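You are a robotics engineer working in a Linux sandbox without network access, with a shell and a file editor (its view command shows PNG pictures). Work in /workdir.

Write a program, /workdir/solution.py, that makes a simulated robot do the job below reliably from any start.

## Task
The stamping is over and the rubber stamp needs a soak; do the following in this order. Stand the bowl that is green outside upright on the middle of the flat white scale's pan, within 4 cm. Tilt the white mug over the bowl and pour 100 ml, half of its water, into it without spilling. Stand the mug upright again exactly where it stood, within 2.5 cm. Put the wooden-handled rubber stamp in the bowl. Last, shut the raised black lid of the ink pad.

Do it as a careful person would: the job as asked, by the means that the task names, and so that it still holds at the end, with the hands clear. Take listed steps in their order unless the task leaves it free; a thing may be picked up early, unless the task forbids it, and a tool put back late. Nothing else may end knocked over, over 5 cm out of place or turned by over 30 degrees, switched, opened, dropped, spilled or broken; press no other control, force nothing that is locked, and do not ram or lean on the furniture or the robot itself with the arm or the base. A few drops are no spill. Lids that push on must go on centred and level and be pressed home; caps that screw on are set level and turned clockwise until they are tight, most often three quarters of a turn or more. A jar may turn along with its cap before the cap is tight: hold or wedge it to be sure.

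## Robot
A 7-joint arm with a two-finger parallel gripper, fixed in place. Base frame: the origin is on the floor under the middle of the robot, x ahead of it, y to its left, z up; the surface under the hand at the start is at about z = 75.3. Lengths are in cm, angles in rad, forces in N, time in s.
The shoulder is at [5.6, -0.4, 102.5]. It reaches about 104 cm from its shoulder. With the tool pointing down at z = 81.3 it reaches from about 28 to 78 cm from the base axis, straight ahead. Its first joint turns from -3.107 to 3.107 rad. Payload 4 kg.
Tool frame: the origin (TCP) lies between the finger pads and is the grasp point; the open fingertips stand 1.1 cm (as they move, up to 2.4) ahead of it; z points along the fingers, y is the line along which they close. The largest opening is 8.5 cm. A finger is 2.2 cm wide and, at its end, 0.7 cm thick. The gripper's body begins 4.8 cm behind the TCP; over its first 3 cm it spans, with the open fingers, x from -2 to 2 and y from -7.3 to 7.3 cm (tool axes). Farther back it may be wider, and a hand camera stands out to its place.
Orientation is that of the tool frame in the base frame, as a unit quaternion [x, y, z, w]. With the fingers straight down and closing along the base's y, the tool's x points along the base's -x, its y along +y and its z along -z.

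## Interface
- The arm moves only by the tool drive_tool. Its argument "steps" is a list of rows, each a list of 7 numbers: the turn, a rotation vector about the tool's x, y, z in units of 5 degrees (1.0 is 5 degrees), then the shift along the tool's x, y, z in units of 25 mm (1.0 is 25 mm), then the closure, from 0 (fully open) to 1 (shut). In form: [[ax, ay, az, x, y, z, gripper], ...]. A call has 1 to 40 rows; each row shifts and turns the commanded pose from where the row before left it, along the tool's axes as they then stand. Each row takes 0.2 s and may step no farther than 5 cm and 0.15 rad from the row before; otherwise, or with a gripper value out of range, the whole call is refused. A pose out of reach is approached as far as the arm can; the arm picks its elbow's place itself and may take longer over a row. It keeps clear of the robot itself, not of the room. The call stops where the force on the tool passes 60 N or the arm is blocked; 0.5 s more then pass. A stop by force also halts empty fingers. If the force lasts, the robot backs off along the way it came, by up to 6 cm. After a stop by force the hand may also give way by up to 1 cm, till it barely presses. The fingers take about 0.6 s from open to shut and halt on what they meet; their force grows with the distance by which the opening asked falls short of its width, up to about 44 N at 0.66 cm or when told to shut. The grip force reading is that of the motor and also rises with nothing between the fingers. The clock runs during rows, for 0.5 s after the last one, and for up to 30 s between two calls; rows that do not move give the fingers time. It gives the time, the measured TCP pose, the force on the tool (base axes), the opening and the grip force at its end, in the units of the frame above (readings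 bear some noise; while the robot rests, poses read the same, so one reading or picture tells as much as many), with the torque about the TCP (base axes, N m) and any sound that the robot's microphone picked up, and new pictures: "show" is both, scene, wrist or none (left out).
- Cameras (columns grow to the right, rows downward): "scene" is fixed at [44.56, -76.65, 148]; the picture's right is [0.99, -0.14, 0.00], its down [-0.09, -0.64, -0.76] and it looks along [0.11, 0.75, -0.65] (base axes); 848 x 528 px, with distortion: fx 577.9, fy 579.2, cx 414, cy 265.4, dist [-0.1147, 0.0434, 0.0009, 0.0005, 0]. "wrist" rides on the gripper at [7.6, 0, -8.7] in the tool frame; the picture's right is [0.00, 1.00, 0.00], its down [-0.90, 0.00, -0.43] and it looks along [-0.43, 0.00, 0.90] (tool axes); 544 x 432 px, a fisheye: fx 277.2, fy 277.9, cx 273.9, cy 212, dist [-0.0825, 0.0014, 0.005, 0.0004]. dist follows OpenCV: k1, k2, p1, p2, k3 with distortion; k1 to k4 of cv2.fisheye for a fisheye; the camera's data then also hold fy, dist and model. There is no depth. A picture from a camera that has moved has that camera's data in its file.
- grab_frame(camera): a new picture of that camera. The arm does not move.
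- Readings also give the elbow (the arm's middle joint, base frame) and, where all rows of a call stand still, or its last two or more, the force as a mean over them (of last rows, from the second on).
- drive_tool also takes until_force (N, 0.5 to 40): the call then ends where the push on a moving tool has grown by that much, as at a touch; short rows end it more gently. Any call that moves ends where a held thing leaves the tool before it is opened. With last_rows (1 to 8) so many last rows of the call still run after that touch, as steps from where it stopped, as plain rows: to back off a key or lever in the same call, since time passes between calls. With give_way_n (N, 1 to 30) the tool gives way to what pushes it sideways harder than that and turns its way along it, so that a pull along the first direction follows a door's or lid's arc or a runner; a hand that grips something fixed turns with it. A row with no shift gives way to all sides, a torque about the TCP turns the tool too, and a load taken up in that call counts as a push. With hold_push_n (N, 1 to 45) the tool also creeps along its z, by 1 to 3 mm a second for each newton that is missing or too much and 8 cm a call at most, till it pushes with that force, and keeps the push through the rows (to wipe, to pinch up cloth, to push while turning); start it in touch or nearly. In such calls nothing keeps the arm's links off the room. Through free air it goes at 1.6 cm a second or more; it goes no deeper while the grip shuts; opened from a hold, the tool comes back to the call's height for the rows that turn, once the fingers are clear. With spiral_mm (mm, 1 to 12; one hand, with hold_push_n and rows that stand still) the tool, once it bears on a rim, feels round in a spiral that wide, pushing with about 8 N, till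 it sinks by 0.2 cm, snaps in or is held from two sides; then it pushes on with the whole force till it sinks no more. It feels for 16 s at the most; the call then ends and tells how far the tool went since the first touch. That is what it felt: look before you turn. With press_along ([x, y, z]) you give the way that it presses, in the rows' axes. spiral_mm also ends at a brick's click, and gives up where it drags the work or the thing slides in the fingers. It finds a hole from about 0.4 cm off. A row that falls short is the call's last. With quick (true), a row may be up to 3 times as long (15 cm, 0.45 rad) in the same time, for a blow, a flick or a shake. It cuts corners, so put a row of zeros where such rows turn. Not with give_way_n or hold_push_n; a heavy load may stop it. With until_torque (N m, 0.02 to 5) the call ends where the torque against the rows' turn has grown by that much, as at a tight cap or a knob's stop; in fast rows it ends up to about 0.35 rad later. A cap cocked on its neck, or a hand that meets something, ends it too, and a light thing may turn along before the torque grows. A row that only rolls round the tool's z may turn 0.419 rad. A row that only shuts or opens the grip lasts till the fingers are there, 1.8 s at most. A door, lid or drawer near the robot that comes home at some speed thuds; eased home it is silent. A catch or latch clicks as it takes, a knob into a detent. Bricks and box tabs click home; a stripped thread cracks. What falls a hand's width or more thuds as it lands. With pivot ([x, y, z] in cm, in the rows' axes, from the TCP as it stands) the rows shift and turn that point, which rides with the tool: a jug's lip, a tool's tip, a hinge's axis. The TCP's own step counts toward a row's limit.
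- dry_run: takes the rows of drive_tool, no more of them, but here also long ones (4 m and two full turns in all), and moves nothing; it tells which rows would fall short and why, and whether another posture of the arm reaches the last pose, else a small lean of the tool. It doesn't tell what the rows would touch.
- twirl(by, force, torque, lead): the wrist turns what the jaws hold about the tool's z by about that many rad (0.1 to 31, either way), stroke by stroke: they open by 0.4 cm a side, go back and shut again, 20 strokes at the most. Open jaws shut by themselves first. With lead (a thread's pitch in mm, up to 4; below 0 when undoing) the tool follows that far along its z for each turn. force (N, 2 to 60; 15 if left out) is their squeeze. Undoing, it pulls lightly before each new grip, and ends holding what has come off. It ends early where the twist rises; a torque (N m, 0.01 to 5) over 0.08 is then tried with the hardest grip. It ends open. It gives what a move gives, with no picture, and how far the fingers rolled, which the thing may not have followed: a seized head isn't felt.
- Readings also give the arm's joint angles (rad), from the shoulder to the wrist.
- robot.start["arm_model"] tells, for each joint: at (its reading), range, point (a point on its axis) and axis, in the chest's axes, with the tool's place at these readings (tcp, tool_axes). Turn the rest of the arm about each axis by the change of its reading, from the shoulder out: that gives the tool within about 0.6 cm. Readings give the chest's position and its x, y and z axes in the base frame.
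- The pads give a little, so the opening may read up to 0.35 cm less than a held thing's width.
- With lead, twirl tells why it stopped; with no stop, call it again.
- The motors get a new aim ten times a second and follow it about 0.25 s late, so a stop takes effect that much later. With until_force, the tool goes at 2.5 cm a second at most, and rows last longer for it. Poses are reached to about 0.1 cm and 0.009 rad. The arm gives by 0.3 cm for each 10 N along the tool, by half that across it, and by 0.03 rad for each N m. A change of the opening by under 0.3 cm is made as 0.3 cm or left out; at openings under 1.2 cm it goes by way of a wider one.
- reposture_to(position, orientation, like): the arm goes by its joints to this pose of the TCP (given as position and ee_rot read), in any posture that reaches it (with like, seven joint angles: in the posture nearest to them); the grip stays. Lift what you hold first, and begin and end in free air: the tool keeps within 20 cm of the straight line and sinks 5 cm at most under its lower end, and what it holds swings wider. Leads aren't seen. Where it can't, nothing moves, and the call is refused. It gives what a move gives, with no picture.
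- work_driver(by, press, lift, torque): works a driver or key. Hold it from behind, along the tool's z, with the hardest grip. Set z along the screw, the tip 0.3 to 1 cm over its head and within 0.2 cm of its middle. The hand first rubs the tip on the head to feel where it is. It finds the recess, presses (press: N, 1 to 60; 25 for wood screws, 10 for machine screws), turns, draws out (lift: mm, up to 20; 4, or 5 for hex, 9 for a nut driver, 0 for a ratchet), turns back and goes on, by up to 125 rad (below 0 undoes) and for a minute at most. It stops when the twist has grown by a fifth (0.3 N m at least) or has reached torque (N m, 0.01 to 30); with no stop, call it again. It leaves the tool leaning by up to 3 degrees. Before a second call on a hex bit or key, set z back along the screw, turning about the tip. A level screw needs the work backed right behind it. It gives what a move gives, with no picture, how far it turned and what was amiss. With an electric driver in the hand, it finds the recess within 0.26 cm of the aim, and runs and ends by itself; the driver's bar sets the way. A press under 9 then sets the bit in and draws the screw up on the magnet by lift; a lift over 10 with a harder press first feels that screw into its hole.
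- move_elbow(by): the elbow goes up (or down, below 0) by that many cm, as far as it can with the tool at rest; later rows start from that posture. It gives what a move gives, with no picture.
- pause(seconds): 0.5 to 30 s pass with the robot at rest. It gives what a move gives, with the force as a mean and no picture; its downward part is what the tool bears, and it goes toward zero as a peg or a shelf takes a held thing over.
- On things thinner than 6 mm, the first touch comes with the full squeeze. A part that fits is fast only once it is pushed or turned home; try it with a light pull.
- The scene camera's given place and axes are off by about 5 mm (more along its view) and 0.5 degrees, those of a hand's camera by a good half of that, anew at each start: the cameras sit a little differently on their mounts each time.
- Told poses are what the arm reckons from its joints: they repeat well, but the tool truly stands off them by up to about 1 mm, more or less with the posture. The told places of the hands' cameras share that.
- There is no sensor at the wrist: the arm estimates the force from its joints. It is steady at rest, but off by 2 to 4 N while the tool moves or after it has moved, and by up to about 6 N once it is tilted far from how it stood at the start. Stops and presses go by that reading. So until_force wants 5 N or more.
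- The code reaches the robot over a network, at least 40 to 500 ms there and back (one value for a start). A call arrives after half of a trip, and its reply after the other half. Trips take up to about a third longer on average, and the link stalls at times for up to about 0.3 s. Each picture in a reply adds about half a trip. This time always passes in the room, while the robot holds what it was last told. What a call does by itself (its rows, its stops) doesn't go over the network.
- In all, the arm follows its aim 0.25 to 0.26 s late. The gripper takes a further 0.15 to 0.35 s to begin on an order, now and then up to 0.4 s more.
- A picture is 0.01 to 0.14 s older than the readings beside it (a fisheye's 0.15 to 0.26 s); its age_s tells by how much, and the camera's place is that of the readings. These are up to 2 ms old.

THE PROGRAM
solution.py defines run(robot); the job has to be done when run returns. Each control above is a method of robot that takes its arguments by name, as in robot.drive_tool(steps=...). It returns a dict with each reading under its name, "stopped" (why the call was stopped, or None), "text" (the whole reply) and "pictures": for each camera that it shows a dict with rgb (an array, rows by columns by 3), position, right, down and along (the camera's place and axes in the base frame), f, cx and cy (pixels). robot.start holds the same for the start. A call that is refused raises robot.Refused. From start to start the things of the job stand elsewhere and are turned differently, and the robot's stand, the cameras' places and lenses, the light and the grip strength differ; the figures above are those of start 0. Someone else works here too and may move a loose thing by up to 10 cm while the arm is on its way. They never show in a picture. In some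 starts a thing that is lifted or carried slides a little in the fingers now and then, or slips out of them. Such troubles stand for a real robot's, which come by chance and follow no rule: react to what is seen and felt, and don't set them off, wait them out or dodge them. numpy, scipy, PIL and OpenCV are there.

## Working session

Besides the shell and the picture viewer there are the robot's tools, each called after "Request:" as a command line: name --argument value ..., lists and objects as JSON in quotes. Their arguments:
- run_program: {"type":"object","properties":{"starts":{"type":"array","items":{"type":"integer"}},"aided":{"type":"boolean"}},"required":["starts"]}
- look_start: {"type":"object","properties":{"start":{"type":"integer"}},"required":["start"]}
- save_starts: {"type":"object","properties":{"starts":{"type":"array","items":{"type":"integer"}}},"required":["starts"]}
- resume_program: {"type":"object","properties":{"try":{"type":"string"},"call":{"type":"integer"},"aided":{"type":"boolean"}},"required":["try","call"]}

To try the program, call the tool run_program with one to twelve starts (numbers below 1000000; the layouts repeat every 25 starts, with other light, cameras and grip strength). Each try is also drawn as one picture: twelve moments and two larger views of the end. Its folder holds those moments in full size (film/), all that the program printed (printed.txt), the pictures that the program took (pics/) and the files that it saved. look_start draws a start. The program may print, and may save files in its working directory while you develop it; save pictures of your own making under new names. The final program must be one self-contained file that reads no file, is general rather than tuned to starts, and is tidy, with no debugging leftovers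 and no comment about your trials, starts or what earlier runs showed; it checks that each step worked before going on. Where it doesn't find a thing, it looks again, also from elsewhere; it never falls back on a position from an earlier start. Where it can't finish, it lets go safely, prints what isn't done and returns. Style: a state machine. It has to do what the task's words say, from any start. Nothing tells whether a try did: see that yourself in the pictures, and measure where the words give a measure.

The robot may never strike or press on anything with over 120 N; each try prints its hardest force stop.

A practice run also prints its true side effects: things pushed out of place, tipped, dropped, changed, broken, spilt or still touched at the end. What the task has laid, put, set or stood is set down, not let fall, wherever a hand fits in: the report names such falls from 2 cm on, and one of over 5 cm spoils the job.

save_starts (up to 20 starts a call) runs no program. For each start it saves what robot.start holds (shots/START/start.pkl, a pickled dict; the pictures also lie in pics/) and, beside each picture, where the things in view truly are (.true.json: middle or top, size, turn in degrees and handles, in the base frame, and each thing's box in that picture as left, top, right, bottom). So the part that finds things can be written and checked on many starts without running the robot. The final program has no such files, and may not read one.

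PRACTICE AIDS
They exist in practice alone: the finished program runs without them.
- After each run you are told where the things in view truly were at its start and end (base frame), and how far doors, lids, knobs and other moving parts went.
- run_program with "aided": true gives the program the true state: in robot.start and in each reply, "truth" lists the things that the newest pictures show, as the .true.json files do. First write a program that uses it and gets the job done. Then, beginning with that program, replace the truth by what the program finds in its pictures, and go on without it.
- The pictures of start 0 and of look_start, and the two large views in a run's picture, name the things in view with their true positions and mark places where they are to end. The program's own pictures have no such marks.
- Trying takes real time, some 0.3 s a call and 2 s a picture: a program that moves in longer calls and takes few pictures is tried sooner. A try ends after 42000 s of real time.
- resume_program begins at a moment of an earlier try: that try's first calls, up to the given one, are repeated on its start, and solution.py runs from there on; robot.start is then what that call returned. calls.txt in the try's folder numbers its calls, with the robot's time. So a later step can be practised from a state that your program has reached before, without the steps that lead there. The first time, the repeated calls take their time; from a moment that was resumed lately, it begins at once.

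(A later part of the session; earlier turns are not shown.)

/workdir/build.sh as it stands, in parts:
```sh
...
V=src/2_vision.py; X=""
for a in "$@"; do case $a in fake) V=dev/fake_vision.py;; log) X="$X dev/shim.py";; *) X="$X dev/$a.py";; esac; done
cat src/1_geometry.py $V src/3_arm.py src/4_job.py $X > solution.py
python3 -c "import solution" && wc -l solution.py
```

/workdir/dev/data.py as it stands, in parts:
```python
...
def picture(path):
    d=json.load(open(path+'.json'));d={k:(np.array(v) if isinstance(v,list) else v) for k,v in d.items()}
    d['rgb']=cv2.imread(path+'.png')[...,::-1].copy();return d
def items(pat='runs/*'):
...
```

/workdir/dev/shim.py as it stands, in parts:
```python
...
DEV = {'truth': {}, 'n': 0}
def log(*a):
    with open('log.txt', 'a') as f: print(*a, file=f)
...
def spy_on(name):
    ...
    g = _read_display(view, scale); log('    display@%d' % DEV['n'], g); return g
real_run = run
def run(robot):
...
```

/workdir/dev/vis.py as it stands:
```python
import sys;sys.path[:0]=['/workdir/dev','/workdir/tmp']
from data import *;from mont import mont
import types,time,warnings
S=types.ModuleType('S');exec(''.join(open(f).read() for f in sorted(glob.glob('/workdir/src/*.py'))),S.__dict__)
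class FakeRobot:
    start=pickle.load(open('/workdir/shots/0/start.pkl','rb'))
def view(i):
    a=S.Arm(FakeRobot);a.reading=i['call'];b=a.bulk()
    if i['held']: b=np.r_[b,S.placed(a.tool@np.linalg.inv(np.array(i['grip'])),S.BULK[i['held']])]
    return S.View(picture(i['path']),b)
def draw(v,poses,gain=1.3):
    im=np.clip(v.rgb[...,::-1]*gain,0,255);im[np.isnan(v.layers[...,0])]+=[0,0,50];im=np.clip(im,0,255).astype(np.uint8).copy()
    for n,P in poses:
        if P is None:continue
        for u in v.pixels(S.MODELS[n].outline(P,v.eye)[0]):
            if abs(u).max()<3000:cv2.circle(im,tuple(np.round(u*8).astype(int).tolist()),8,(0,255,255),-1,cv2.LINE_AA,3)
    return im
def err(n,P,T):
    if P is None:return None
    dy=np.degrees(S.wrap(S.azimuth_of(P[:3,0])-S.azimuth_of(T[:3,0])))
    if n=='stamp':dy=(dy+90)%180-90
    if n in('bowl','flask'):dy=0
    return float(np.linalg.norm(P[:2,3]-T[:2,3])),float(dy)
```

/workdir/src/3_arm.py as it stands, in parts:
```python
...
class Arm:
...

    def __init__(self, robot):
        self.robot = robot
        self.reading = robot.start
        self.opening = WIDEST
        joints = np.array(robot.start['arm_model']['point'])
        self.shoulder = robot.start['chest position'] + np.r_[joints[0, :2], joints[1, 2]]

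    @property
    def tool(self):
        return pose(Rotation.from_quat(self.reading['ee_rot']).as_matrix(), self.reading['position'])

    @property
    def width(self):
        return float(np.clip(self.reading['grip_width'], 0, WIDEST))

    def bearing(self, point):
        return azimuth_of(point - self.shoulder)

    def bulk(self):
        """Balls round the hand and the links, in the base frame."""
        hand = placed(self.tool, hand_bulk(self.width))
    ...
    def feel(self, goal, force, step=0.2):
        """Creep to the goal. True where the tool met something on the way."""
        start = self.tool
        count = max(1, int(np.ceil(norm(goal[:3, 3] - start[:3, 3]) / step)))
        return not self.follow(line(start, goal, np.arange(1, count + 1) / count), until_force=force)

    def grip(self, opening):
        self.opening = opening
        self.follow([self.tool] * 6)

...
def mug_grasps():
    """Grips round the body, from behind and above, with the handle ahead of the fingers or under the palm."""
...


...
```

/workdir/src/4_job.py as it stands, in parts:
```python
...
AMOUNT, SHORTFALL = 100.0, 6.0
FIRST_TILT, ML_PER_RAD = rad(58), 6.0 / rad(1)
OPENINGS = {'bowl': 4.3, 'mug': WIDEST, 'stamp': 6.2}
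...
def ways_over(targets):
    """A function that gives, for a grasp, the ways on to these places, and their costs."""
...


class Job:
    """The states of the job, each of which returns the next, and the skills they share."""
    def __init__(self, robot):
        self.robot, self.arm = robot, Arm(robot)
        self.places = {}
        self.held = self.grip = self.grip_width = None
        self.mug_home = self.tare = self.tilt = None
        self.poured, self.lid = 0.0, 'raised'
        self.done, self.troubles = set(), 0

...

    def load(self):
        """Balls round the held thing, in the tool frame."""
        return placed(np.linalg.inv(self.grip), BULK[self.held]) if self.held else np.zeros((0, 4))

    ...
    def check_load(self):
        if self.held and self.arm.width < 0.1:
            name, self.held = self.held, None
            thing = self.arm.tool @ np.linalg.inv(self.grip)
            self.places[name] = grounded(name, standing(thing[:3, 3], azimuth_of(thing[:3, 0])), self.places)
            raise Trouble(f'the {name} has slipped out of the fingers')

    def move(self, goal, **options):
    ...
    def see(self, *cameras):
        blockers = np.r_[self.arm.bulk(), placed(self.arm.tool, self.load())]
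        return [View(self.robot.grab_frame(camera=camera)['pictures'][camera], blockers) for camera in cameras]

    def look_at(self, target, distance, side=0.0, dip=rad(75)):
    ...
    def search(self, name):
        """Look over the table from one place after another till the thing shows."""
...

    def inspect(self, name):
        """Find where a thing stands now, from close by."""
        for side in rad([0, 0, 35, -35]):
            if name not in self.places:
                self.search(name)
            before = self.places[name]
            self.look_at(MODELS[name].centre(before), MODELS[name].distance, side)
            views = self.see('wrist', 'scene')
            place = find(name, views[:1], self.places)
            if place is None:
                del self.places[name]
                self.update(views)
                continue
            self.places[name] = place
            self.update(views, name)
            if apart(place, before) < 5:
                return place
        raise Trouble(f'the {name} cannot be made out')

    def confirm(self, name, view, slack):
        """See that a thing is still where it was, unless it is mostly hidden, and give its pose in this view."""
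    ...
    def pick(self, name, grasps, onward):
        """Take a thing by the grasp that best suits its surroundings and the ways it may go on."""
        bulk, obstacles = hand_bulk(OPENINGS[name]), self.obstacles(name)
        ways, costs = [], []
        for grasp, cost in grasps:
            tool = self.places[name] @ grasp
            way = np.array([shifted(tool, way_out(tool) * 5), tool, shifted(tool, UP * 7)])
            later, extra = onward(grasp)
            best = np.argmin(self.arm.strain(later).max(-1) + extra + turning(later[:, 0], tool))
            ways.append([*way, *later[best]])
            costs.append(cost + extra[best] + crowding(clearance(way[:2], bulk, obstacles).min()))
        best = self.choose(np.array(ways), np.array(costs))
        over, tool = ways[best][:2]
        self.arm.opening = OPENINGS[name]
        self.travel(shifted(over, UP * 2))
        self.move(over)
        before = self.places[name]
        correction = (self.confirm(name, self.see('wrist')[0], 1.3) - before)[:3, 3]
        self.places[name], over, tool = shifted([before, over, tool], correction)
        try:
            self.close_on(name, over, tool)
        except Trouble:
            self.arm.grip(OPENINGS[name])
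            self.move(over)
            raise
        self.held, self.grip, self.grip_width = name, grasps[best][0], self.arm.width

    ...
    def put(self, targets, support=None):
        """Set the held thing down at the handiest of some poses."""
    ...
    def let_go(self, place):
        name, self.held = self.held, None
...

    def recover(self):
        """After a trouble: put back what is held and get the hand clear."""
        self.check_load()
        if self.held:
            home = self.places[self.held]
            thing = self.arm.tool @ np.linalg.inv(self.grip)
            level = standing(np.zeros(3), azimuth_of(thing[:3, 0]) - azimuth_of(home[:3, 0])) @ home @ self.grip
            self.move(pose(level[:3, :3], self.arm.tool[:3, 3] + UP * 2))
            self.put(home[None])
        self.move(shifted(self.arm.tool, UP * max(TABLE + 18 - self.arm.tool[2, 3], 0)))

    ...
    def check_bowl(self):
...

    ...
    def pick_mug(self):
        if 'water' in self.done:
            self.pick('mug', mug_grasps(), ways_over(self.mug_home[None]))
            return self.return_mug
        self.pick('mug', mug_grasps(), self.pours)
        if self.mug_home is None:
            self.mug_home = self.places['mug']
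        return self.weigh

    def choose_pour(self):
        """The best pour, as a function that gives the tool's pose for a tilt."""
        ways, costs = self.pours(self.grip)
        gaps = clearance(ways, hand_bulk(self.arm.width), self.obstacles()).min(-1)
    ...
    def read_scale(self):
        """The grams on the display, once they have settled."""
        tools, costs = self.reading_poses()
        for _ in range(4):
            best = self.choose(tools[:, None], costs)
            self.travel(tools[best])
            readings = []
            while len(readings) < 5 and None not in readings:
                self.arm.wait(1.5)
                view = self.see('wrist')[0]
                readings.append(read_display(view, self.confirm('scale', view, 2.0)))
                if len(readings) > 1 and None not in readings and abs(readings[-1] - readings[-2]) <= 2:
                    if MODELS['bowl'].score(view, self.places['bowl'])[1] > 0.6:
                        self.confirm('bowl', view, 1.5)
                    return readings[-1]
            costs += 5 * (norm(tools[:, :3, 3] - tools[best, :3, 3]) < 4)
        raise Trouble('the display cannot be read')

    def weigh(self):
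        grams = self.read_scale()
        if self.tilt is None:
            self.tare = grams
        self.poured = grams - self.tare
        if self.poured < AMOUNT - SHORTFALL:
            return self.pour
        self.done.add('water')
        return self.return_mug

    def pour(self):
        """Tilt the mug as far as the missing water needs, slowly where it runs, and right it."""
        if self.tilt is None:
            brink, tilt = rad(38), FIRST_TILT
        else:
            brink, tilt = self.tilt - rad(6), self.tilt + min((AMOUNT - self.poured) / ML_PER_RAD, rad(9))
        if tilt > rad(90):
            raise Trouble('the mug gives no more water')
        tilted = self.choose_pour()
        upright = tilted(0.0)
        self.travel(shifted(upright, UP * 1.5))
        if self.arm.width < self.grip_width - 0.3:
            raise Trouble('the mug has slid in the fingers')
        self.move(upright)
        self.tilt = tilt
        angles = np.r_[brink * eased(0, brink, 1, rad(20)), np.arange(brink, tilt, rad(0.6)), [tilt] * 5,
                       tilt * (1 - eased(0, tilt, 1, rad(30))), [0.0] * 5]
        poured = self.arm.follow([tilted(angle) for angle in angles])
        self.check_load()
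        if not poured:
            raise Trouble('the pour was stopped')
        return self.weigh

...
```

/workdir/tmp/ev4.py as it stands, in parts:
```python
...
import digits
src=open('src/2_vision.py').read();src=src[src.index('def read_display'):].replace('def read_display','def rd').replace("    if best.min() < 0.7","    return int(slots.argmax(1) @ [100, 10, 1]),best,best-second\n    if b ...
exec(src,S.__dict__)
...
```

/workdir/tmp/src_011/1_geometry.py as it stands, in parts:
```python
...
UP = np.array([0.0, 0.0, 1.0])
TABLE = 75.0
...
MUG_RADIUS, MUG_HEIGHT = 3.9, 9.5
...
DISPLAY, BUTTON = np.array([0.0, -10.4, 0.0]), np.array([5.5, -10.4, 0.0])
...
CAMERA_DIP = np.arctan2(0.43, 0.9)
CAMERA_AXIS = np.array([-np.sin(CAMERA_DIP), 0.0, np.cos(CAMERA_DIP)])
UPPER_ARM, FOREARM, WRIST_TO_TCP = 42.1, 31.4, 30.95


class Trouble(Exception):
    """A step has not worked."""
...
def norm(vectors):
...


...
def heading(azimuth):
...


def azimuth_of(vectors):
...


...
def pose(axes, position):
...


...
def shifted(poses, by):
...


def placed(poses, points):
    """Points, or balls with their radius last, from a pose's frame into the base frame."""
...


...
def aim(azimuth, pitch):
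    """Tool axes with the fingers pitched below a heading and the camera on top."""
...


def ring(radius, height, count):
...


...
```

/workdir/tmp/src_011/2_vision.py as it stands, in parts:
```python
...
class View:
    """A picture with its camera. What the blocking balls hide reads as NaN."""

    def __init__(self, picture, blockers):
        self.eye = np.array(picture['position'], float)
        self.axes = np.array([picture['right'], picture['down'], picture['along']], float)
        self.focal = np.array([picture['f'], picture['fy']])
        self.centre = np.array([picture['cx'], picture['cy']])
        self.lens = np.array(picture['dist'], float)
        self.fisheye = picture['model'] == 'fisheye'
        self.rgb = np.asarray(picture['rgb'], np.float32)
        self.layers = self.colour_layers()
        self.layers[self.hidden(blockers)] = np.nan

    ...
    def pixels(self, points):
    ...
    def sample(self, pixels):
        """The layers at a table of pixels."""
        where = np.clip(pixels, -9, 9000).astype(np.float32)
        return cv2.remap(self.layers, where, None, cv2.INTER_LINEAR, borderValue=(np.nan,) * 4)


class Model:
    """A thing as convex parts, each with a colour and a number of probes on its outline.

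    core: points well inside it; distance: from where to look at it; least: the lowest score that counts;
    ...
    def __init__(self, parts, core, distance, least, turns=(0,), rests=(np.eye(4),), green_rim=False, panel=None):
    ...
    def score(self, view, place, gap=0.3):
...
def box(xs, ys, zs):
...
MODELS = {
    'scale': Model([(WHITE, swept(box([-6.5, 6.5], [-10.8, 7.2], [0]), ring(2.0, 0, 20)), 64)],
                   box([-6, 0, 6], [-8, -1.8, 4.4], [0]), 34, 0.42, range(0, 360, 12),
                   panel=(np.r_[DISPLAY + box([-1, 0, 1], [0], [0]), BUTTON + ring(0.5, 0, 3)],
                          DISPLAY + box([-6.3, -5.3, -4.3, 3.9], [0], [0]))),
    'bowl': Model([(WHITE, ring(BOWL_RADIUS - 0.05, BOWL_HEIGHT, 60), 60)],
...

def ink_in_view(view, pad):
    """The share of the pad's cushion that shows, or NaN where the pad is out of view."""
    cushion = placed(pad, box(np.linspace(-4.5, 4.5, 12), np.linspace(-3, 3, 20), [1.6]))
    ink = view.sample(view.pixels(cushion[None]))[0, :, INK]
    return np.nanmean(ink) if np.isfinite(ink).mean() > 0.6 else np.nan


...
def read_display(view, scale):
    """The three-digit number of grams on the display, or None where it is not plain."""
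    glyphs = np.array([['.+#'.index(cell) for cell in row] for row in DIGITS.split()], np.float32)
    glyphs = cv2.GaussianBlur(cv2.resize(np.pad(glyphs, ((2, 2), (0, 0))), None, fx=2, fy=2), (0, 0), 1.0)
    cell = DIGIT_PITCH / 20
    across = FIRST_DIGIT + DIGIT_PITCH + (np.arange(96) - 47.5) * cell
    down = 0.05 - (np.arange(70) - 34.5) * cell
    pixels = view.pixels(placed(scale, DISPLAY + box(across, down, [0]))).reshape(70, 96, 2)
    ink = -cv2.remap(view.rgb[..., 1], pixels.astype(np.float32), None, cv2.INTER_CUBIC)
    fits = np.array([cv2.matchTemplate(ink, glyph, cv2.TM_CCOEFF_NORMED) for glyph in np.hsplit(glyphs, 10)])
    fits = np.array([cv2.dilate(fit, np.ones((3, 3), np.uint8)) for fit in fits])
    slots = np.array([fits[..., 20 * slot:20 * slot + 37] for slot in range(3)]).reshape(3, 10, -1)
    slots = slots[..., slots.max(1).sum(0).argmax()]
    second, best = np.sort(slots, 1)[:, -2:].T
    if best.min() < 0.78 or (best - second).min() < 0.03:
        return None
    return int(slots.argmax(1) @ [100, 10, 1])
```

```bash
cd /workdir && export OMP_NUM_THREADS=1; cp -r src tmp/src_012; python3 - <<'E'
import re
p='src/2_vision.py';s=open(p).read()
s=s.replace('''    def __init__(self, picture, blockers):
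        self.eye = np.array(picture['position'], float)
''','''    def __init__(self, picture, blockers, mount_error=0.0):
        self.eye = np.array(picture['position'], float) + mount_error
''')
s=s.replace('''        return cv2.remap(self.layers, where, None, cv2.INTER_LINEAR, borderValue=(np.nan,) * 4)
''','''        return cv2.remap(self.layers, where, None, cv2.INTER_LINEAR, borderValue=(np.nan,) * 4)

    def brightness(self, points):
        """The picture's own brightness at a table of points, hidden or not."""
        return cv2.remap(self.rgb[..., 1], self.pixels(points).astype(np.float32), None, cv2.INTER_CUBIC)
''')
s=s.replace('''def ink_in_view(''','''def rim_shift(view, mug):
    """How far, to a fine measure, the rim of a mug that is close under the camera lies off this pose."""
    steps = np.arange(-1.4, 1.45, 0.1)
    shifts = box(steps, steps, np.arange(-2.4, 1.3, 0.12))
    inner, outer = (view.brightness(placed(mug, ring(MUG_RADIUS + gap, MUG_HEIGHT - 0.15, 40)) + shifts[:, None])
                    for gap in (-0.08, 0.08))
    step = abs(inner - outer)
    scores = (step / (step + 0.15 * (inner + outer) + 3)).mean(1)
    return shifts[np.argsort(-scores)[:4]].mean(0)


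def ink_in_view(''')
s=s.replace('''    pixels = view.pixels(placed(scale, DISPLAY + box(across, down, [0]))).reshape(70, 96, 2)
    ink = -cv2.remap(view.rgb[..., 1], pixels.astype(np.float32), None, cv2.INTER_CUBIC)
''','''    ink = -view.brightness(placed(scale, DISPLAY + box(across, down, [0])).reshape(70, 96, 3))
''')
open(p,'w').write(s)
E
cat > tmp/ev5.py <<'E'
import sys;sys.path.insert(0,'dev')
from vis import *
for r in sorted(glob.glob('runs/%s*'%(sys.argv[1]))):
  print('\n',r[-3:],end=' ');ref=None
  I=[i for i in items(r) if i['cam']=='wrist'];last=None
  for k,(i,j) in enumerate(zip(I,I[1:])):
    first=i['held'] is None and i['state']=='pick_mug'
    if not(first or i['held']=='mug'):continue
    v=S.View(picture(i['path']),[]);T=tool(i['call']);P=i['poses']['mug'] if first else T@np.linalg.inv(np.array(i['grip']))
    t=time.time();d=S.rim_shift(v,P);ax=S.aim(S.azimuth_of(T[:3,2]),np.array(0.));d=(ax.T@d)[[2,1,0]]
    tr=(ax.T@(np.array(i['T']['mug']['centre'])-S.placed(P,np.array([[1.9,0,4.75]]))[0]))[[2,1,0]]
    if last is None or first or np.abs(np.r_[d,tr]-last).max()>.06:print('%s%d f%.2f,%.2f,%.2f'%('R' if first else '',i['n'],*d),'' if first else 'T%.1f,%.1f,%.1f'%tuple(tr),end=' | ')
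    last=np.r_[d,tr]
print(time.time()-t)
E
python3 tmp/ev5.py 012
```

```text
 213 R59 f0.59,0.16,0.24  | R62 f0.66,0.20,0.00  | 70 f0.70,0.10,-0.12 T0.0,-0.0,0.0 | R88 f0.60,0.12,0.24  | R91 f0.63,0.16,0.00  | 99 f0.72,0.07,-0.15 T0.0,-0.0,-0.1 | 113 f0.69,0.03,-0.84 T0.0,-0.1,-0.8 | 127 f0.67,0.04,-1.44 T-0.0,0.0,-1.3 | 
 309 R58 f-0.02,-0.05,0.24  | R61 f0.11,0.09,-0.06  | 69 f0.19,-0.14,-0.18 T0.1,0.0,0.1 | 83 f0.36,-0.02,0.06 T0.6,0.1,-0.1 | 97 f0.36,-0.02,0.00 T0.6,0.1,-0.1 | 
 310 R45 f-0.06,0.09,0.48  | R48 f-0.18,0.04,0.30  | 56 f0.05,-0.12,-0.03 T0.0,0.1,0.0 | 58 f0.01,-0.05,0.06 T0.0,0.1,0.0 | 70 f0.18,0.01,0.18 T0.8,-0.0,-0.2 | 98 f0.12,0.02,-0.24 T0.9,-0.2,-0.7 | 
 311 R45 f0.27,0.40,0.48  | R48 f0.33,0.35,0.24  | 56 f0.44,0.21,-0.09 T0.1,-0.1,-0.2 | 70 f0.49,0.24,-0.03 T0.1,-0.1,-0.1 | 84 f0.45,0.31,0.03 T0.2,-0.0,-0.1 | 
 317 R45 f-0.24,0.21,0.78  | R48 f-0.16,0.20,0.54  | 56 f-0.14,0.10,0.51 T0.0,0.0,0.1 | 58 f-0.08,0.07,0.42 T0.0,0.0,0.1 | 70 f0.00,0.11,0.36 T0.2,0.1,-0.1 | 84 f-0.02,0.18,0.30 T0.2,0.1,-0.1 | 
 323 R45 f-0.27,0.22,1.11  | R48 f-0.19,0.26,0.90  | 56 f-0.19,0.18,0.81 T0.0,-0.1,-0.0 | 70 f-0.09,0.23,0.81 T0.3,-0.0,-0.1 | 84 f0.30,0.14,0.84 T0.8,-0.2,-0.2 | 0.49201369285583496
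```

```bash
cd /workdir && export OMP_NUM_THREADS=1; python3 - <<'E'
p='src/2_vision.py';s=open(p).read()
s=s.replace('''for gap in (-0.08, 0.08))
    step = abs(inner - outer)
''','''for gap in (0.0, 0.16))
    step = np.maximum(inner - outer, (outer - inner) / 5)
''')
open(p,'w').write(s)

p='src/1_geometry.py';s=open(p).read()
s=s.replace('''CAMERA_AXIS = np.array([-np.sin(CAMERA_DIP), 0.0, np.cos(CAMERA_DIP)])
''','''CAMERA_AXIS = np.array([-np.sin(CAMERA_DIP), 0.0, np.cos(CAMERA_DIP)])
CAMERA_PLANE = np.array([[0.0, 1.0, 0.0], np.cross(CAMERA_AXIS, [0, 1, 0])])
''')
open(p,'w').write(s)

p='src/4_job.py';s=open(p).read()
s=s.replace('''FIRST_TILT, ML_PER_RAD = rad(58), 6.0 / rad(1)''','''FIRST_TILT, FIRST_AMOUNT, ML_PER_RAD = rad(58), 58.0, 6.0 / rad(1)''')
s=s.replace('''        self.held = self.grip = self.grip_width = None
        self.mug_home = self.tare = self.tilt = None
''','''        self.mount_error = np.zeros(3)
        self.held = self.grip = None
        self.mug_home = self.rim_bias = self.tare = self.tilt = None
''')
s=s.replace('''        return [View(self.robot.grab_frame(camera=camera)['pictures'][camera], blockers) for camera in cameras]
''','''        errors = {'wrist': self.arm.tool[:3, :3] @ self.mount_error, 'scene': 0.0}
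        return [View(self.robot.grab_frame(camera=camera)['pictures'][camera], blockers, errors[camera])
                for camera in cameras]
''')
s=s.replace('''    def inspect(self, name):
        """Find where a thing stands now, from close by."""
        for side in rad([0, 0, 35, -35]):''','''    def inspect(self, name, side=0.0, dip=rad(75)):
        """Find where a thing stands now, from close by."""
        for aside in rad([0, 0, 35, -35]):''')
s=s.replace("MODELS[name].distance, side)","MODELS[name].distance, side + aside, dip)")
s=s.replace('''        before = self.places[name]
        correction = (self.confirm(name, self.see('wrist')[0], 1.3) - before)[:3, 3]
''','''        before, view = self.places[name], self.see('wrist')[0]
        correction = (self.confirm(name, view, 1.3) - before)[:3, 3]
        if name == 'mug':
            correction += rim_shift(view, shifted(before, correction)) * [1, 1, 0]
''')
s=s.replace("self.held, self.grip, self.grip_width = name, grasps[best][0], self.arm.width","self.held, self.grip = name, grasps[best][0]")
s=s.replace('''    def load(self):''','''    @property
    def carried(self):
        """The pose of the held thing."""
        return self.arm.tool @ np.linalg.inv(self.grip)

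    def load(self):''')
s=s.replace('''            name, self.held = self.held, None
            thing = self.arm.tool @ np.linalg.inv(self.grip)
''','''            name, self.held, thing = self.held, None, self.carried
''')
s=s.replace('''            home = self.places[self.held]
            thing = self.arm.tool @ np.linalg.inv(self.grip)
''','''            home, thing = self.places[self.held], self.carried
''')
s=s.replace('''            thing = self.arm.tool @ np.linalg.inv(self.grip)
            self.arm.feel(shifted(self.arm.tool, UP * (TABLE - 1 - thing[2, 3])), 6)
            self.let_go(thing)
''','''            self.arm.feel(shifted(self.arm.tool, UP * (TABLE - 1 - self.carried[2, 3])), 6)
            self.let_go(self.carried)
''')
s=s.replace('''                self.search(name)
        return self.check_bowl
''','''                self.search(name)
        return self.check_camera

    def check_camera(self):
        """Look down on a near thing from three sides: it seems to shift by the camera's error on its mount."""
        name = min(self.places.keys() & {'pad', 'mug', 'bowl'}, key=lambda one: norm(self.places[one][:2, 3]))
        spots, effects = [], []
        for side in rad([-75, 0, 75]):
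            spots.extend(self.inspect(name, side, rad(90))[:2, 3])
            effects.extend(np.c_[np.eye(2), -self.arm.tool[:2, :3] @ CAMERA_PLANE.T])
        fit = np.linalg.lstsq(effects, spots, rcond=None)[0]
        if abs(effects @ fit - spots).max() > 0.3 or norm(fit[2:]) > 1.5:
            raise Trouble(f'the views of the {name} do not agree')
        self.mount_error += fit[2:] @ CAMERA_PLANE
        return self.check_bowl
''')
s=s.replace('''        if 'water' in self.done:
            self.pick('mug', mug_grasps(), ways_over(self.mug_home[None]))
            return self.return_mug
        self.pick('mug', mug_grasps(), self.pours)
        if self.mug_home is None:
            self.mug_home = self.places['mug']
        return self.weigh
''','''        if 'water' in self.done:
            self.pick('mug', mug_grasps(), ways_over(self.mug_home[None]))
            return self.return_mug
        self.pick('mug', mug_grasps(), self.pours)
        self.rim_bias = rim_shift(self.see('wrist')[0], self.carried)
        if self.mug_home is None:
            self.mug_home = self.places['mug']
        if self.tilt is not None:
            self.tilt = min(self.tilt, FIRST_TILT + (self.poured - FIRST_AMOUNT) / ML_PER_RAD)
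        return self.weigh
''')
s=s.replace('''        """The grams on the display, once they have settled."""''','''        """The grams on the display, once they have settled, and the view that shows them."""''')
s=s.replace('''                readings.append(read_display(view, self.confirm('scale', view, 2.0)))
                if len(readings) > 1 and None not in readings and abs(readings[-1] - readings[-2]) <= 2:
                    if MODELS['bowl'].score(view, self.places['bowl'])[1] > 0.6:
                        self.confirm('bowl', view, 1.5)
                    return readings[-1]
''','''                readings.append(read_display(view, MODELS['scale'].fit(view, self.places['scale'], 0.9)))
                if len(readings) > 1 and None not in readings and abs(readings[-1] - readings[-2]) <= 2:
                    return readings[-1], view
''')
s=s.replace('''        grams = self.read_scale()
        if self.tilt is None:
            self.tare = grams
        self.poured = grams - self.tare
        if self.poured < AMOUNT - SHORTFALL:
            return self.pour
        self.done.add('water')
        return self.return_mug
''','''        """See how much has been poured, and whether bowl and mug are fit for more."""
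        grams, view = self.read_scale()
        if self.tilt is None:
            self.tare = grams
        self.poured = grams - self.tare
        slide = rim_shift(view, self.carried) - self.rim_bias
        self.grip = np.linalg.inv(shifted(self.carried, slide)) @ self.arm.tool
        if self.poured >= AMOUNT - SHORTFALL:
            self.done.add('water')
            return self.return_mug
        if self.grip[2, 3] > MUG_HEIGHT - 1.3 or norm(self.grip[:2, 3]) > 1.4:
            print('The mug has slid in the fingers and is set down for a new grip.')
            return self.return_mug
        if MODELS['bowl'].score(view, self.places['bowl'])[1] > 0.6:
            self.confirm('bowl', view, 1.5)
        return self.pour
''')
s=s.replace('''        if self.arm.width < self.grip_width - 0.3:
            raise Trouble('the mug has slid in the fingers')
''','')
open(p,'w').write(s)

s=open('dev/shim.py').read()
s=s.replace('''real_run = run''','''_close_on = Job.close_on
def close_on(self, name, over, tool):
    t = DEV['truth'].get({'bowl': 'weighing bowl', 'mug': 'mug', 'stamp': 'rubber stamp'}[name])
    if t:
        q = np.r_[t['centre'][:2], self.places[name][2, 3]] - (name == 'mug') * 1.9 * heading(rad(t['yaw']))
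        ax = aim(azimuth_of(np.cross(tool[:3, 1], UP)), np.array(0.0))
        log('    vision err', name, 'in tool axes', (ax.T @ (self.places[name][:3, 3] - q))[[2, 1]].round(2), 'mount', (CAMERA_PLANE @ self.mount_error).round(2))
    return _close_on(self, name, over, tool)
Job.close_on = close_on
_rim_shift = rim_shift
def rim_shift(view, mug):
    d = _rim_shift(view, mug); log('    rim@%d' % DEV['n'], d.round(2), 'grip', DEV['job'].grip[:3, 3].round(2) if DEV['job'].held else ''); return d
real_run = run''')
open('dev/shim.py','w').write(s)
open('dev/short.py','w').write('''def check_bowl(self): return self.check_mug
def check_mug(self):
    self.inspect('mug')
    if self.mug_home is not None: return self.check_stamp
    return self.pick_mug
def weigh(self): return self.return_mug
def check_stamp(self):
    self.inspect('stamp'); return self.pick_stamp
def place_stamp(self):
    self.put(self.places['stamp'][None]); return None
for _f in (check_bowl, check_mug, weigh, check_stamp, place_stamp): setattr(Job, _f.__name__, _f); spy_on(_f.__name__)
_pours = Job.pours
def pours(self, grip):
    b = self.places['bowl']; self.places['bowl'] = self.places['scale']; r = _pours(self, grip); self.places['bowl'] = b; return r
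Job.pours = pours
''')
E
python3 tmp/ev5.py 012; ./build.sh log short
```

```text
 213 R59 f0.66,0.13,-0.12  | R62 f0.66,0.17,-0.12  | 70 f0.67,0.02,-0.12 T0.0,-0.0,0.0 | R88 f0.60,0.12,0.00  | R91 f0.65,0.18,-0.15  | 99 f0.76,-0.01,-0.24 T0.0,-0.0,-0.1 | 113 f0.74,0.01,-1.02 T0.0,-0.1,-0.8 | 127 f0.73,-0.02,-1.59 T-0.0,0.0,-1.3 | 
 309 R58 f0.03,-0.06,0.00  | R61 f0.17,0.10,-0.27  | 69 f0.18,0.02,-0.15 T0.1,0.0,0.1 | 83 f0.42,-0.03,-0.12 T0.6,0.1,-0.1 | 97 f0.41,-0.01,-0.18 T0.6,0.1,-0.1 | 
 310 R45 f-0.03,0.09,0.18  | R48 f-0.14,0.03,0.09  | 56 f-0.06,0.04,0.09 T0.0,0.1,0.0 | 70 f0.18,0.01,0.03 T0.8,-0.0,-0.2 | 84 f0.19,0.09,0.00 T0.8,-0.0,-0.2 | 98 f0.15,0.03,-0.42 T0.9,-0.2,-0.7 | 
 311 R45 f0.27,0.40,0.24  | R48 f0.38,0.36,0.06  | 56 f0.46,0.27,-0.18 T0.1,-0.1,-0.2 | 58 f0.49,0.27,-0.24 T0.1,-0.1,-0.2 | 
 317 R45 f-0.24,0.21,0.54  | R48 f-0.13,0.21,0.36  | 56 f-0.15,0.14,0.36 T0.0,0.0,0.1 | 70 f0.04,0.12,0.15 T0.2,0.1,-0.1 | 
 323 R45 f-0.27,0.22,0.84  | R48 f-0.13,0.27,0.72  | 56 f-0.17,0.26,0.60 T0.0,-0.1,-0.0 | 70 f-0.07,0.23,0.63 T0.3,-0.0,-0.1 | 84 f0.33,0.21,0.66 T0.8,-0.2,-0.2 | 0.4462888240814209
1273 solution.py
```

Request:
run_program --starts '[311,323,213,330,324,333,337,331]' --aided true

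```text
start 311: the program ran to its end; ended at 119 s after 61 calls; force stops 0; side effects: none; picture: runs/013_start311/film.png
truly, at the start (base frame, cm): weighing bowl middle [72.0, 5.0, 77.5], turned 180.0 degrees; table scale pan top [78.0, -24.7, 76.8], turned 0.0 degrees; mug middle [56.2, 2.0, 79.7], turned -180.0 degrees; rubber stamp middle [64.4, -48.5, 78.9], turned 143.0 degrees; ink pad lid middle [45.4, -27.9, 79.6], turned to 100.0 degrees (shut 0.0, open 180.0); lid middle [61.0, -16.0, 78.6], turned -172.0 degrees; batch card middle [45.5, -13.5, 75.1], turned -2.0 degrees; sponge middle [33.0, -2.0, 76.6]; sample box middle [61.0, -16.0, 76.9], turned -172.0 degrees; marker pen middle [37.8, 8.0, 75.9], turned 105.0 degrees; marker cap middle [32.8, 6.6, 75.9], turned 105.0 degrees; ink pad middle [45.8, -33.1, 75.8], turned 4.0 degrees
truly, at the end (base frame, cm): weighing bowl middle [72.0, 5.0, 77.5], turned 180.0 degrees; table scale pan top [78.0, -24.7, 76.8], turned 0.0 degrees; mug middle [56.2, 2.1, 79.7], turned 179.0 degrees; rubber stamp middle [64.5, -48.6, 78.9], turned 143.0 degrees; ink pad lid middle [45.4, -27.9, 79.6], turned to 100.0 degrees (shut 0.0, open 180.0); table scale tare button middle [83.5, -35.1, 76.9], slid to -0.0 (shut 0.0, open 0.2); ink pad middle [45.8, -33.1, 75.8], turned 4.0 degrees; table scale middle [78.0, -26.5, 75.9], turned 0.0 degrees; lid middle [61.0, -16.0, 78.6], turned -172.0 degrees; sample box middle [61.0, -16.0, 76.9], turned -172.0 degrees; vacuum flask middle [28.0, -57.0, 85.4], turned 180.0 degrees; flask cup middle [28.0, -57.0, 94.2], turned 180.0 degrees; batch card middle [45.5, -13.5, 75.1], turned -2.0 degrees
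truly, parts that move: ink pad lid turns from 0 (shut) to 180 (open) degrees: 100 at the start, 100 to 100 on the way, 100 at the end; table scale tare button slides from 0 (shut) to 2 (open) mm: -0 at the start, -0 to -0 on the way, -0 at the end; fitted cord lock slider slides from 0 (shut) to 3 (open) mm: -0 at the start, -0 to -0 on the way, -0 at the end
Not done: stand the bowl on the scale; pour 100 ml into the bowl; stand the mug back; put the stamp in the bowl; shut the ink pad

start 323: the program ran to its end; ended at 133 s after 61 calls; force stops 0; side effects: none; picture: runs/013_start323/film.png
truly, at the start (base frame, cm): weighing bowl middle [77.0, 5.0, 77.5], turned 180.0 degrees; table scale pan top [83.0, -24.7, 76.8], turned 0.0 degrees; mug middle [61.2, 2.0, 79.7], turned 180.0 degrees; rubber stamp middle [73.9, -47.9, 78.9], turned -51.0 degrees; ink pad lid middle [50.4, -27.9, 79.6], turned to 100.0 degrees (shut 0.0, open 180.0); sponge middle [38.0, -2.0, 76.6]; marker pen middle [42.8, 8.0, 75.9], turned 105.0 degrees; marker cap middle [37.8, 6.6, 75.9], turned 105.0 degrees; batch card middle [50.5, -13.5, 75.1], turned -2.0 degrees; lid middle [66.0, -16.0, 78.6], turned -172.0 degrees; sample box middle [66.0, -16.0, 76.9], turned -172.0 degrees
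truly, at the end (base frame, cm): weighing bowl middle [77.0, 5.0, 77.5], turned 180.0 degrees; table scale pan top [83.0, -24.7, 76.8], turned 0.0 degrees; mug middle [61.3, 2.0, 79.7], turned 180.0 degrees; rubber stamp middle [74.0, -48.0, 78.9], turned -51.0 degrees; ink pad lid middle [50.4, -27.9, 79.6], turned to 100.0 degrees (shut 0.0, open 180.0); table scale tare button middle [88.5, -35.1, 76.9], slid to -0.0 (shut 0.0, open 0.2); table scale middle [83.0, -26.5, 75.9], turned 0.0 degrees; ink pad middle [50.7, -33.2, 75.8], turned 4.0 degrees; lid middle [66.0, -16.0, 78.6], turned -172.0 degrees; sample box middle [66.0, -16.0, 76.9], turned -172.0 degrees; flask cup middle [33.0, -57.0, 94.2], turned 180.0 degrees; lid middle [98.0, -13.5, 78.1], turned -175.0 degrees; batch card middle [50.5, -13.5, 75.1], turned -2.0 degrees; spring tub middle [98.0, -13.5, 76.6], turned -175.0 degrees; fitted cord lock slider middle [85.7, -7.7, 75.3], slid to -0.0 (shut 0.0, open 0.3); finished cord lock middle [86.5, -7.5, 75.3], turned -80.0 degrees
truly, parts that move: ink pad lid turns from 0 (shut) to 180 (open) degrees: 100 at the start, 100 to 100 on the way, 100 at the end; table scale tare button slides from 0 (shut) to 2 (open) mm: -0 at the start, -0 to -0 on the way, -0 at the end; fitted cord lock slider slides from 0 (shut) to 3 (open) mm: -0 at the start, -0 to -0 on the way, -0 at the end
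Not done: stand the bowl on the scale; pour 100 ml into the bowl; stand the mug back; put the stamp in the bowl; shut the ink pad

start 213: the program ran to its end; ended at 150 s after 61 calls; force stops 0; side effects: none; picture: runs/013_start213/film.png
truly, at the start (base frame, cm): weighing bowl middle [90.0, 8.0, 77.5], turned 90.0 degrees; table scale pan top [60.3, 2.0, 76.8], turned -90.0 degrees; mug middle [87.0, 23.8, 79.7], turned 90.0 degrees; rubber stamp middle [33.0, 7.2, 78.9], turned 19.0 degrees; ink pad lid middle [57.1, 34.6, 79.6], turned to 100.0 degrees (shut 0.0, open 180.0); table scale tare button middle [49.9, -3.5, 76.9], slid to -0.0 (shut 0.0, open 0.2); table scale middle [58.5, 2.0, 75.9], turned -90.0 degrees; lid middle [71.5, -13.0, 78.1], turned 95.0 degrees
truly, at the end (base frame, cm): weighing bowl middle [90.0, 8.0, 77.5], turned 90.0 degrees; table scale pan top [60.3, 2.0, 76.8], turned -90.0 degrees; mug middle [87.1, 23.8, 79.7], turned 90.0 degrees; rubber stamp middle [33.0, 7.1, 78.9], turned 18.0 degrees; ink pad lid middle [57.1, 34.6, 79.6], turned to 100.0 degrees (shut 0.0, open 180.0); table scale tare button middle [49.9, -3.5, 76.9], slid to -0.0 (shut 0.0, open 0.2); table scale middle [58.5, 2.0, 75.9], turned -90.0 degrees; ink pad middle [51.8, 34.3, 75.8], turned -86.0 degrees; lid middle [69.0, 19.0, 78.6], turned 98.0 degrees; sample box middle [69.0, 19.0, 76.9], turned 98.0 degrees; lid middle [71.5, -13.0, 78.1], turned 95.0 degrees; spring tub middle [71.5, -13.0, 76.6], turned 95.0 degrees
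truly, parts that move: ink pad lid turns from 0 (shut) to 180 (open) degrees: 100 at the start, 100 to 100 on the way, 100 at the end; table scale tare button slides from 0 (shut) to 2 (open) mm: -0 at the start, -0 to -0 on the way, -0 at the end; fitted cord lock slider slides from 0 (shut) to 3 (open) mm: -0 at the start, -0 to -0 on the way, -0 at the end
Not done: stand the bowl on the scale; pour 100 ml into the bowl; stand the mug back; put the stamp in the bowl; shut the ink pad

start 330: the program ran to its end; ended at 133 s after 61 calls; force stops 0; side effects: none; picture: runs/013_start330/film.png
truly, at the start (base frame, cm): weighing bowl middle [90.0, 8.0, 77.5], turned 90.0 degrees; table scale pan top [60.3, 2.0, 76.8], turned -90.0 degrees; mug middle [87.0, 23.8, 79.7], turned 90.0 degrees; rubber stamp middle [36.6, 1.9, 78.9], turned 88.0 degrees; ink pad lid middle [57.1, 34.6, 79.6], turned to 100.0 degrees (shut 0.0, open 180.0); table scale tare button middle [49.9, -3.5, 76.9], slid to -0.0 (shut 0.0, open 0.2); table scale middle [58.5, 2.0, 75.9], turned -90.0 degrees; lid middle [69.0, 19.0, 78.6], turned 98.0 degrees; ink pad middle [51.8, 34.3, 75.8], turned -86.0 degrees; sample box middle [69.0, 19.0, 76.9], turned 98.0 degrees; flask cup middle [28.0, 52.0, 94.2], turned 90.0 degrees
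truly, at the end (base frame, cm): weighing bowl middle [90.0, 8.0, 77.5], turned 90.0 degrees; table scale pan top [60.3, 2.0, 76.8], turned -90.0 degrees; mug middle [86.9, 23.8, 79.7], turned 90.0 degrees; rubber stamp middle [36.6, 1.9, 78.9], turned 87.0 degrees; ink pad lid middle [57.1, 34.6, 79.6], turned to 100.0 degrees (shut 0.0, open 180.0); table scale tare button middle [49.9, -3.5, 76.9], slid to -0.0 (shut 0.0, open 0.2); table scale middle [58.5, 2.0, 75.9], turned -90.0 degrees; ink pad middle [51.8, 34.3, 75.8], turned -86.0 degrees; lid middle [69.0, 19.0, 78.6], turned 98.0 degrees; sample box middle [69.0, 19.0, 76.9], turned 98.0 degrees; lid middle [71.5, -13.0, 78.1], turned 95.0 degrees; spring tub middle [71.5, -13.0, 76.6], turned 95.0 degrees; fitted cord lock slider middle [77.4, -0.7, 75.3], slid to -0.0 (shut 0.0, open 0.3); finished cord lock middle [76.5, -7.0, 75.3], turned 50.0 degrees; finished cord lock middle [77.5, -1.5, 75.3], turned -170.0 degrees; fitted cord lock slider middle [77.1, -7.5, 75.3], slid to -0.0 (shut 0.0, open 0.3)
truly, parts that move: ink pad lid turns from 0 (shut) to 180 (open) degrees: 100 at the start, 100 to 100 on the way, 100 at the end; table scale tare button slides from 0 (shut) to 2 (open) mm: -0 at the start, -0 to -0 on the way, -0 at the end; fitted cord lock slider slides from 0 (shut) to 3 (open) mm: -0 at the start, -0 to -0 on the way, -0 at the end
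Not done: stand the bowl on the scale; pour 100 ml into the bowl; stand the mug back; put the stamp in the bowl; shut the ink pad

start 324: the program ran to its end; ended at 121 s after 61 calls; force stops 0; side effects: none; picture: runs/013_start324/film.png
truly, at the start (base frame, cm): weighing bowl middle [77.0, 5.0, 77.5], turned 180.0 degrees; table scale pan top [83.0, -24.7, 76.8], turned 0.0 degrees; mug middle [61.2, 2.0, 79.7], turned -180.0 degrees; rubber stamp middle [61.5, -30.2, 78.9], turned -24.0 degrees; ink pad lid middle [50.4, -27.9, 79.6], turned to 100.0 degrees (shut 0.0, open 180.0); batch card middle [50.5, -13.5, 75.1], turned -2.0 degrees; sponge middle [38.0, -2.0, 76.6]; lid middle [66.0, -16.0, 78.6], turned -172.0 degrees; ink pad middle [50.8, -33.1, 75.8], turned 4.0 degrees; sample box middle [66.0, -16.0, 76.9], turned -172.0 degrees; marker cap middle [37.8, 6.6, 75.9], turned 105.0 degrees; marker pen middle [42.8, 8.0, 75.9], turned 105.0 degrees; flask cup middle [33.0, -57.0, 94.2], turned 180.0 degrees
truly, at the end (base frame, cm): weighing bowl middle [77.0, 5.0, 77.5], turned 180.0 degrees; table scale pan top [83.0, -24.7, 76.8], turned 0.0 degrees; mug middle [61.3, 2.0, 79.7], turned 180.0 degrees; rubber stamp middle [61.5, -30.2, 78.9], turned -24.0 degrees; ink pad lid middle [50.4, -27.9, 79.6], turned to 100.0 degrees (shut 0.0, open 180.0); ink pad middle [50.8, -33.1, 75.8], turned 4.0 degrees; lid middle [66.0, -16.0, 78.6], turned -172.0 degrees; sample box middle [66.0, -16.0, 76.9], turned -172.0 degrees; batch card middle [50.5, -13.5, 75.1], turned -2.0 degrees; table scale middle [83.0, -26.5, 75.9], turned 0.0 degrees; table scale tare button middle [88.5, -35.1, 76.9], slid to -0.0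 (shut 0.0, open 0.2); fitted cord lock slider middle [85.7, -7.6, 75.3], slid to -0.0 (shut 0.0, open 0.3); finished cord lock middle [86.5, -7.5, 75.3], turned -80.0 degrees; fitted cord lock slider middle [83.7, -2.1, 75.3], slid to -0.0 (shut 0.0, open 0.3); finished cord lock middle [84.5, -2.5, 75.3], turned -115.0 degrees; sponge middle [38.0, -2.0, 76.6]
truly, parts that move: ink pad lid turns from 0 (shut) to 180 (open) degrees: 100 at the start, 100 to 100 on the way, 100 at the end; table scale tare button slides from 0 (shut) to 2 (open) mm: -0 at the start, -0 to -0 on the way, -0 at the end; fitted cord lock slider slides from 0 (shut) to 3 (open) mm: -0 at the start, -0 to -0 on the way, -0 at the end
Not done: stand the bowl on the scale; pour 100 ml into the bowl; stand the mug back; put the stamp in the bowl; shut the ink pad

start 333: the program ran to its end; ended at 134 s after 61 calls; force stops 0; side effects: none; picture: runs/013_start333/film.png
truly, at the start (base frame, cm): weighing bowl middle [58.0, -50.9, 77.5], turned 135.0 degrees; table scale pan top [41.2, -76.2, 76.8], turned -45.0 degrees; mug middle [44.7, -41.9, 79.7], turned 135.0 degrees; rubber stamp middle [25.0, -73.4, 78.9], turned -127.0 degrees; ink pad lid middle [15.9, -55.4, 79.6], turned to 100.0 degrees (shut 0.0, open 180.0); ink pad middle [12.5, -59.3, 75.8], turned -41.0 degrees; batch card middle [26.2, -45.3, 75.1], turned -47.0 degrees; flask cup middle [-17.0, -63.6, 94.2], turned 135.0 degrees; sponge middle [25.5, -28.3, 76.6]; lid middle [35.4, -58.0, 78.6], turned 143.0 degrees; sample box middle [35.4, -58.0, 76.9], turned 143.0 degrees; vacuum flask middle [-17.0, -63.6, 85.4], turned 135.0 degrees; marker cap middle [31.4, -22.1, 75.9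], turned 60.0 degrees; marker pen middle [35.9, -24.6, 75.9], turned 60.0 degrees
truly, at the end (base frame, cm): weighing bowl middle [58.0, -50.9, 77.5], turned 135.0 degrees; table scale pan top [41.2, -76.2, 76.8], turned -45.0 degrees; mug middle [44.6, -42.0, 79.7], turned 134.0 degrees; rubber stamp middle [24.8, -73.5, 78.9], turned -127.0 degrees; ink pad lid middle [15.9, -55.4, 79.6], turned to 100.0 degrees (shut 0.0, open 180.0); table scale middle [40.0, -77.4, 75.9], turned -45.0 degrees; lid middle [35.4, -58.0, 78.6], turned 143.0 degrees; sample box middle [35.4, -58.0, 76.9], turned 143.0 degrees; table scale tare button middle [37.8, -87.4, 76.9], slid to -0.0 (shut 0.0, open 0.2); ink pad middle [12.5, -59.3, 75.8], turned -41.0 degrees; batch card middle [26.2, -45.3, 75.1], turned -47.0 degrees; fitted cord lock slider middle [55.2, -66.0, 75.3], slid to -0.0 (shut 0.0, open 0.3); finished cord lock middle [55.9, -66.5, 75.3], turned -125.0 degrees; finished cord lock middle [59.0, -71.1, 75.3], turned 95.0 degrees; lid middle [59.7, -78.8, 78.1], turned 140.0 degrees; spring tub middle [59.7, -78.8, 76.6], turned 140.0 degrees
truly, parts that move: ink pad lid turns from 0 (shut) to 180 (open) degrees: 100 at the start, 100 to 100 on the way, 100 at the end; table scale tare button slides from 0 (shut) to 2 (open) mm: -0 at the start, -0 to -0 on the way, -0 at the end; fitted cord lock slider slides from 0 (shut) to 3 (open) mm: -0 at the start, -0 to -0 on the way, -0 at the end
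Not done: stand the bowl on the scale; pour 100 ml into the bowl; stand the mug back; put the stamp in the bowl; shut the ink pad

start 337: the program ran to its end; ended at 117 s after 62 calls; force stops 0; side effects: none; picture: runs/013_start337/film.png
truly, at the start (base frame, cm): weighing bowl middle [90.0, 8.0, 77.5], turned 90.0 degrees; table scale pan top [60.3, 2.0, 76.8], turned -90.0 degrees; mug middle [81.3, 29.4, 79.7], turned 94.0 degrees; rubber stamp middle [42.1, 0.3, 78.9], turned -178.0 degrees; ink pad lid middle [57.1, 34.6, 79.6], turned to 100.0 degrees (shut 0.0, open 180.0); table scale tare button middle [49.9, -3.5, 76.9], slid to -0.0 (shut 0.0, open 0.2); table scale middle [58.5, 2.0, 75.9], turned -90.0 degrees; lid middle [69.0, 19.0, 78.6], turned 98.0 degrees; sample box middle [69.0, 19.0, 76.9], turned 98.0 degrees; lid middle [71.5, -13.0, 78.1], turned 95.0 degrees; spring tub middle [71.5, -13.0, 76.6], turned 95.0 degrees; fitted cord lock slider middle [77.4, -0.7, 75.3], slid to -0.0 (shut 0.0, open 0.3); finished cord lock middle [77.5, -1.5, 75.3], turned -170.0 degrees; ink pad middle [51.8, 34.3, 75.8], turned -86.0 degrees; finished cord lock middle [76.5, -7.0, 75.3], turned 50.0 degrees
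truly, at the end (base frame, cm): weighing bowl middle [90.0, 8.0, 77.5], turned 90.0 degrees; table scale pan top [60.3, 2.0, 76.8], turned -90.0 degrees; mug middle [81.1, 29.1, 79.7], turned 94.0 degrees; rubber stamp middle [42.1, 0.3, 78.9], turned -178.0 degrees; ink pad lid middle [57.1, 34.6, 79.6], turned to 100.0 degrees (shut 0.0, open 180.0); table scale tare button middle [49.9, -3.5, 76.9], slid to -0.0 (shut 0.0, open 0.2); table scale middle [58.5, 2.0, 75.9], turned -90.0 degrees; lid middle [71.5, -13.0, 78.1], turned 95.0 degrees; lid middle [69.0, 19.0, 78.6], turned 98.0 degrees; spring tub middle [71.5, -13.0, 76.6], turned 95.0 degrees; sample box middle [69.0, 19.0, 76.9], turned 98.0 degrees; ink pad middle [51.8, 34.3, 75.8], turned -86.0 degrees; finished cord lock middle [76.5, -7.0, 75.3], turned 50.0 degrees; fitted cord lock slider middle [77.4, -0.7, 75.3], slid to -0.0 (shut 0.0, open 0.3); finished cord lock middle [77.5, -1.5, 75.3], turned -170.0 degrees; fitted cord lock slider middle [77.1, -7.5, 75.3], slid to -0.0 (shut 0.0, open 0.3)
truly, parts that move: ink pad lid turns from 0 (shut) to 180 (open) degrees: 100 at the start, 100 to 100 on the way, 100 at the end; table scale tare button slides from 0 (shut) to 2 (open) mm: -0 at the start, -0 to -0 on the way, -0 at the end; fitted cord lock slider slides from 0 (shut) to 3 (open) mm: -0 at the start, -0 to -0 on the way, -0 at the end
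Not done: stand the bowl on the scale; pour 100 ml into the bowl; stand the mug back; put the stamp in the bowl; shut the ink pad

start 331: the program ran to its end; ended at 109 s after 61 calls; force stops 0; side effects: none; picture: runs/013_start331/film.png
truly, at the start (base frame, cm): weighing bowl middle [72.0, 5.0, 77.5], turned 180.0 degrees; table scale pan top [78.0, -24.7, 76.8], turned 0.0 degrees; mug middle [51.5, -3.7, 79.7], turned 173.0 degrees; rubber stamp middle [58.3, -26.2, 78.9], turned 37.0 degrees; ink pad lid middle [45.4, -27.9, 79.6], turned to 100.0 degrees (shut 0.0, open 180.0); batch card middle [45.5, -13.5, 75.1], turned -2.0 degrees; lid middle [61.0, -16.0, 78.6], turned -172.0 degrees; sponge middle [33.0, -2.0, 76.6]; ink pad middle [45.7, -33.2, 75.8], turned 4.0 degrees; marker pen middle [37.8, 8.0, 75.9], turned 105.0 degrees; marker cap middle [32.8, 6.6, 75.9], turned 105.0 degrees
truly, at the end (base frame, cm): weighing bowl middle [72.0, 5.0, 77.5], turned 180.0 degrees; table scale pan top [78.0, -24.7, 76.8], turned 0.0 degrees; mug middle [51.5, -3.7, 79.7], turned 172.0 degrees; rubber stamp middle [58.4, -26.2, 78.9], turned 37.0 degrees; ink pad lid middle [45.4, -27.9, 79.6], turned to 100.0 degrees (shut 0.0, open 180.0); lid middle [61.0, -16.0, 78.6], turned -172.0 degrees; ink pad middle [45.7, -33.2, 75.8], turned 4.0 degrees; batch card middle [45.5, -13.5, 75.1], turned -2.0 degrees; table scale middle [78.0, -26.5, 75.9], turned 0.0 degrees; table scale tare button middle [83.5, -35.1, 76.9], slid to -0.0 (shut 0.0, open 0.2); fitted cord lock slider middle [80.7, -7.7, 75.3], slid to -0.0 (shut 0.0, open 0.3); finished cord lock middle [81.5, -7.5, 75.3], turned -80.0 degrees; fitted cord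 lock slider middle [78.7, -2.2, 75.3], slid to -0.0 (shut 0.0, open 0.3); finished cord lock middle [79.5, -2.5, 75.3], turned -115.0 degrees; finished cord lock middle [87.0, -8.5, 75.3], turned 140.0 degrees; sponge middle [33.0, -2.0, 76.6]
truly, parts that move: ink pad lid turns from 0 (shut) to 180 (open) degrees: 100 at the start, 100 to 100 on the way, 100 at the end; fitted cord lock slider slides from 0 (shut) to 3 (open) mm: -0 at the start, -0 to -0 on the way, -0 at the end; table scale tare button slides from 0 (shut) to 2 (open) mm: -0 at the start, -0 to -0 on the way, -0 at the end
Not done: stand the bowl on the scale; pour 100 ml into the bowl; stand the mug back; put the stamp in the bowl; shut the ink pad
```

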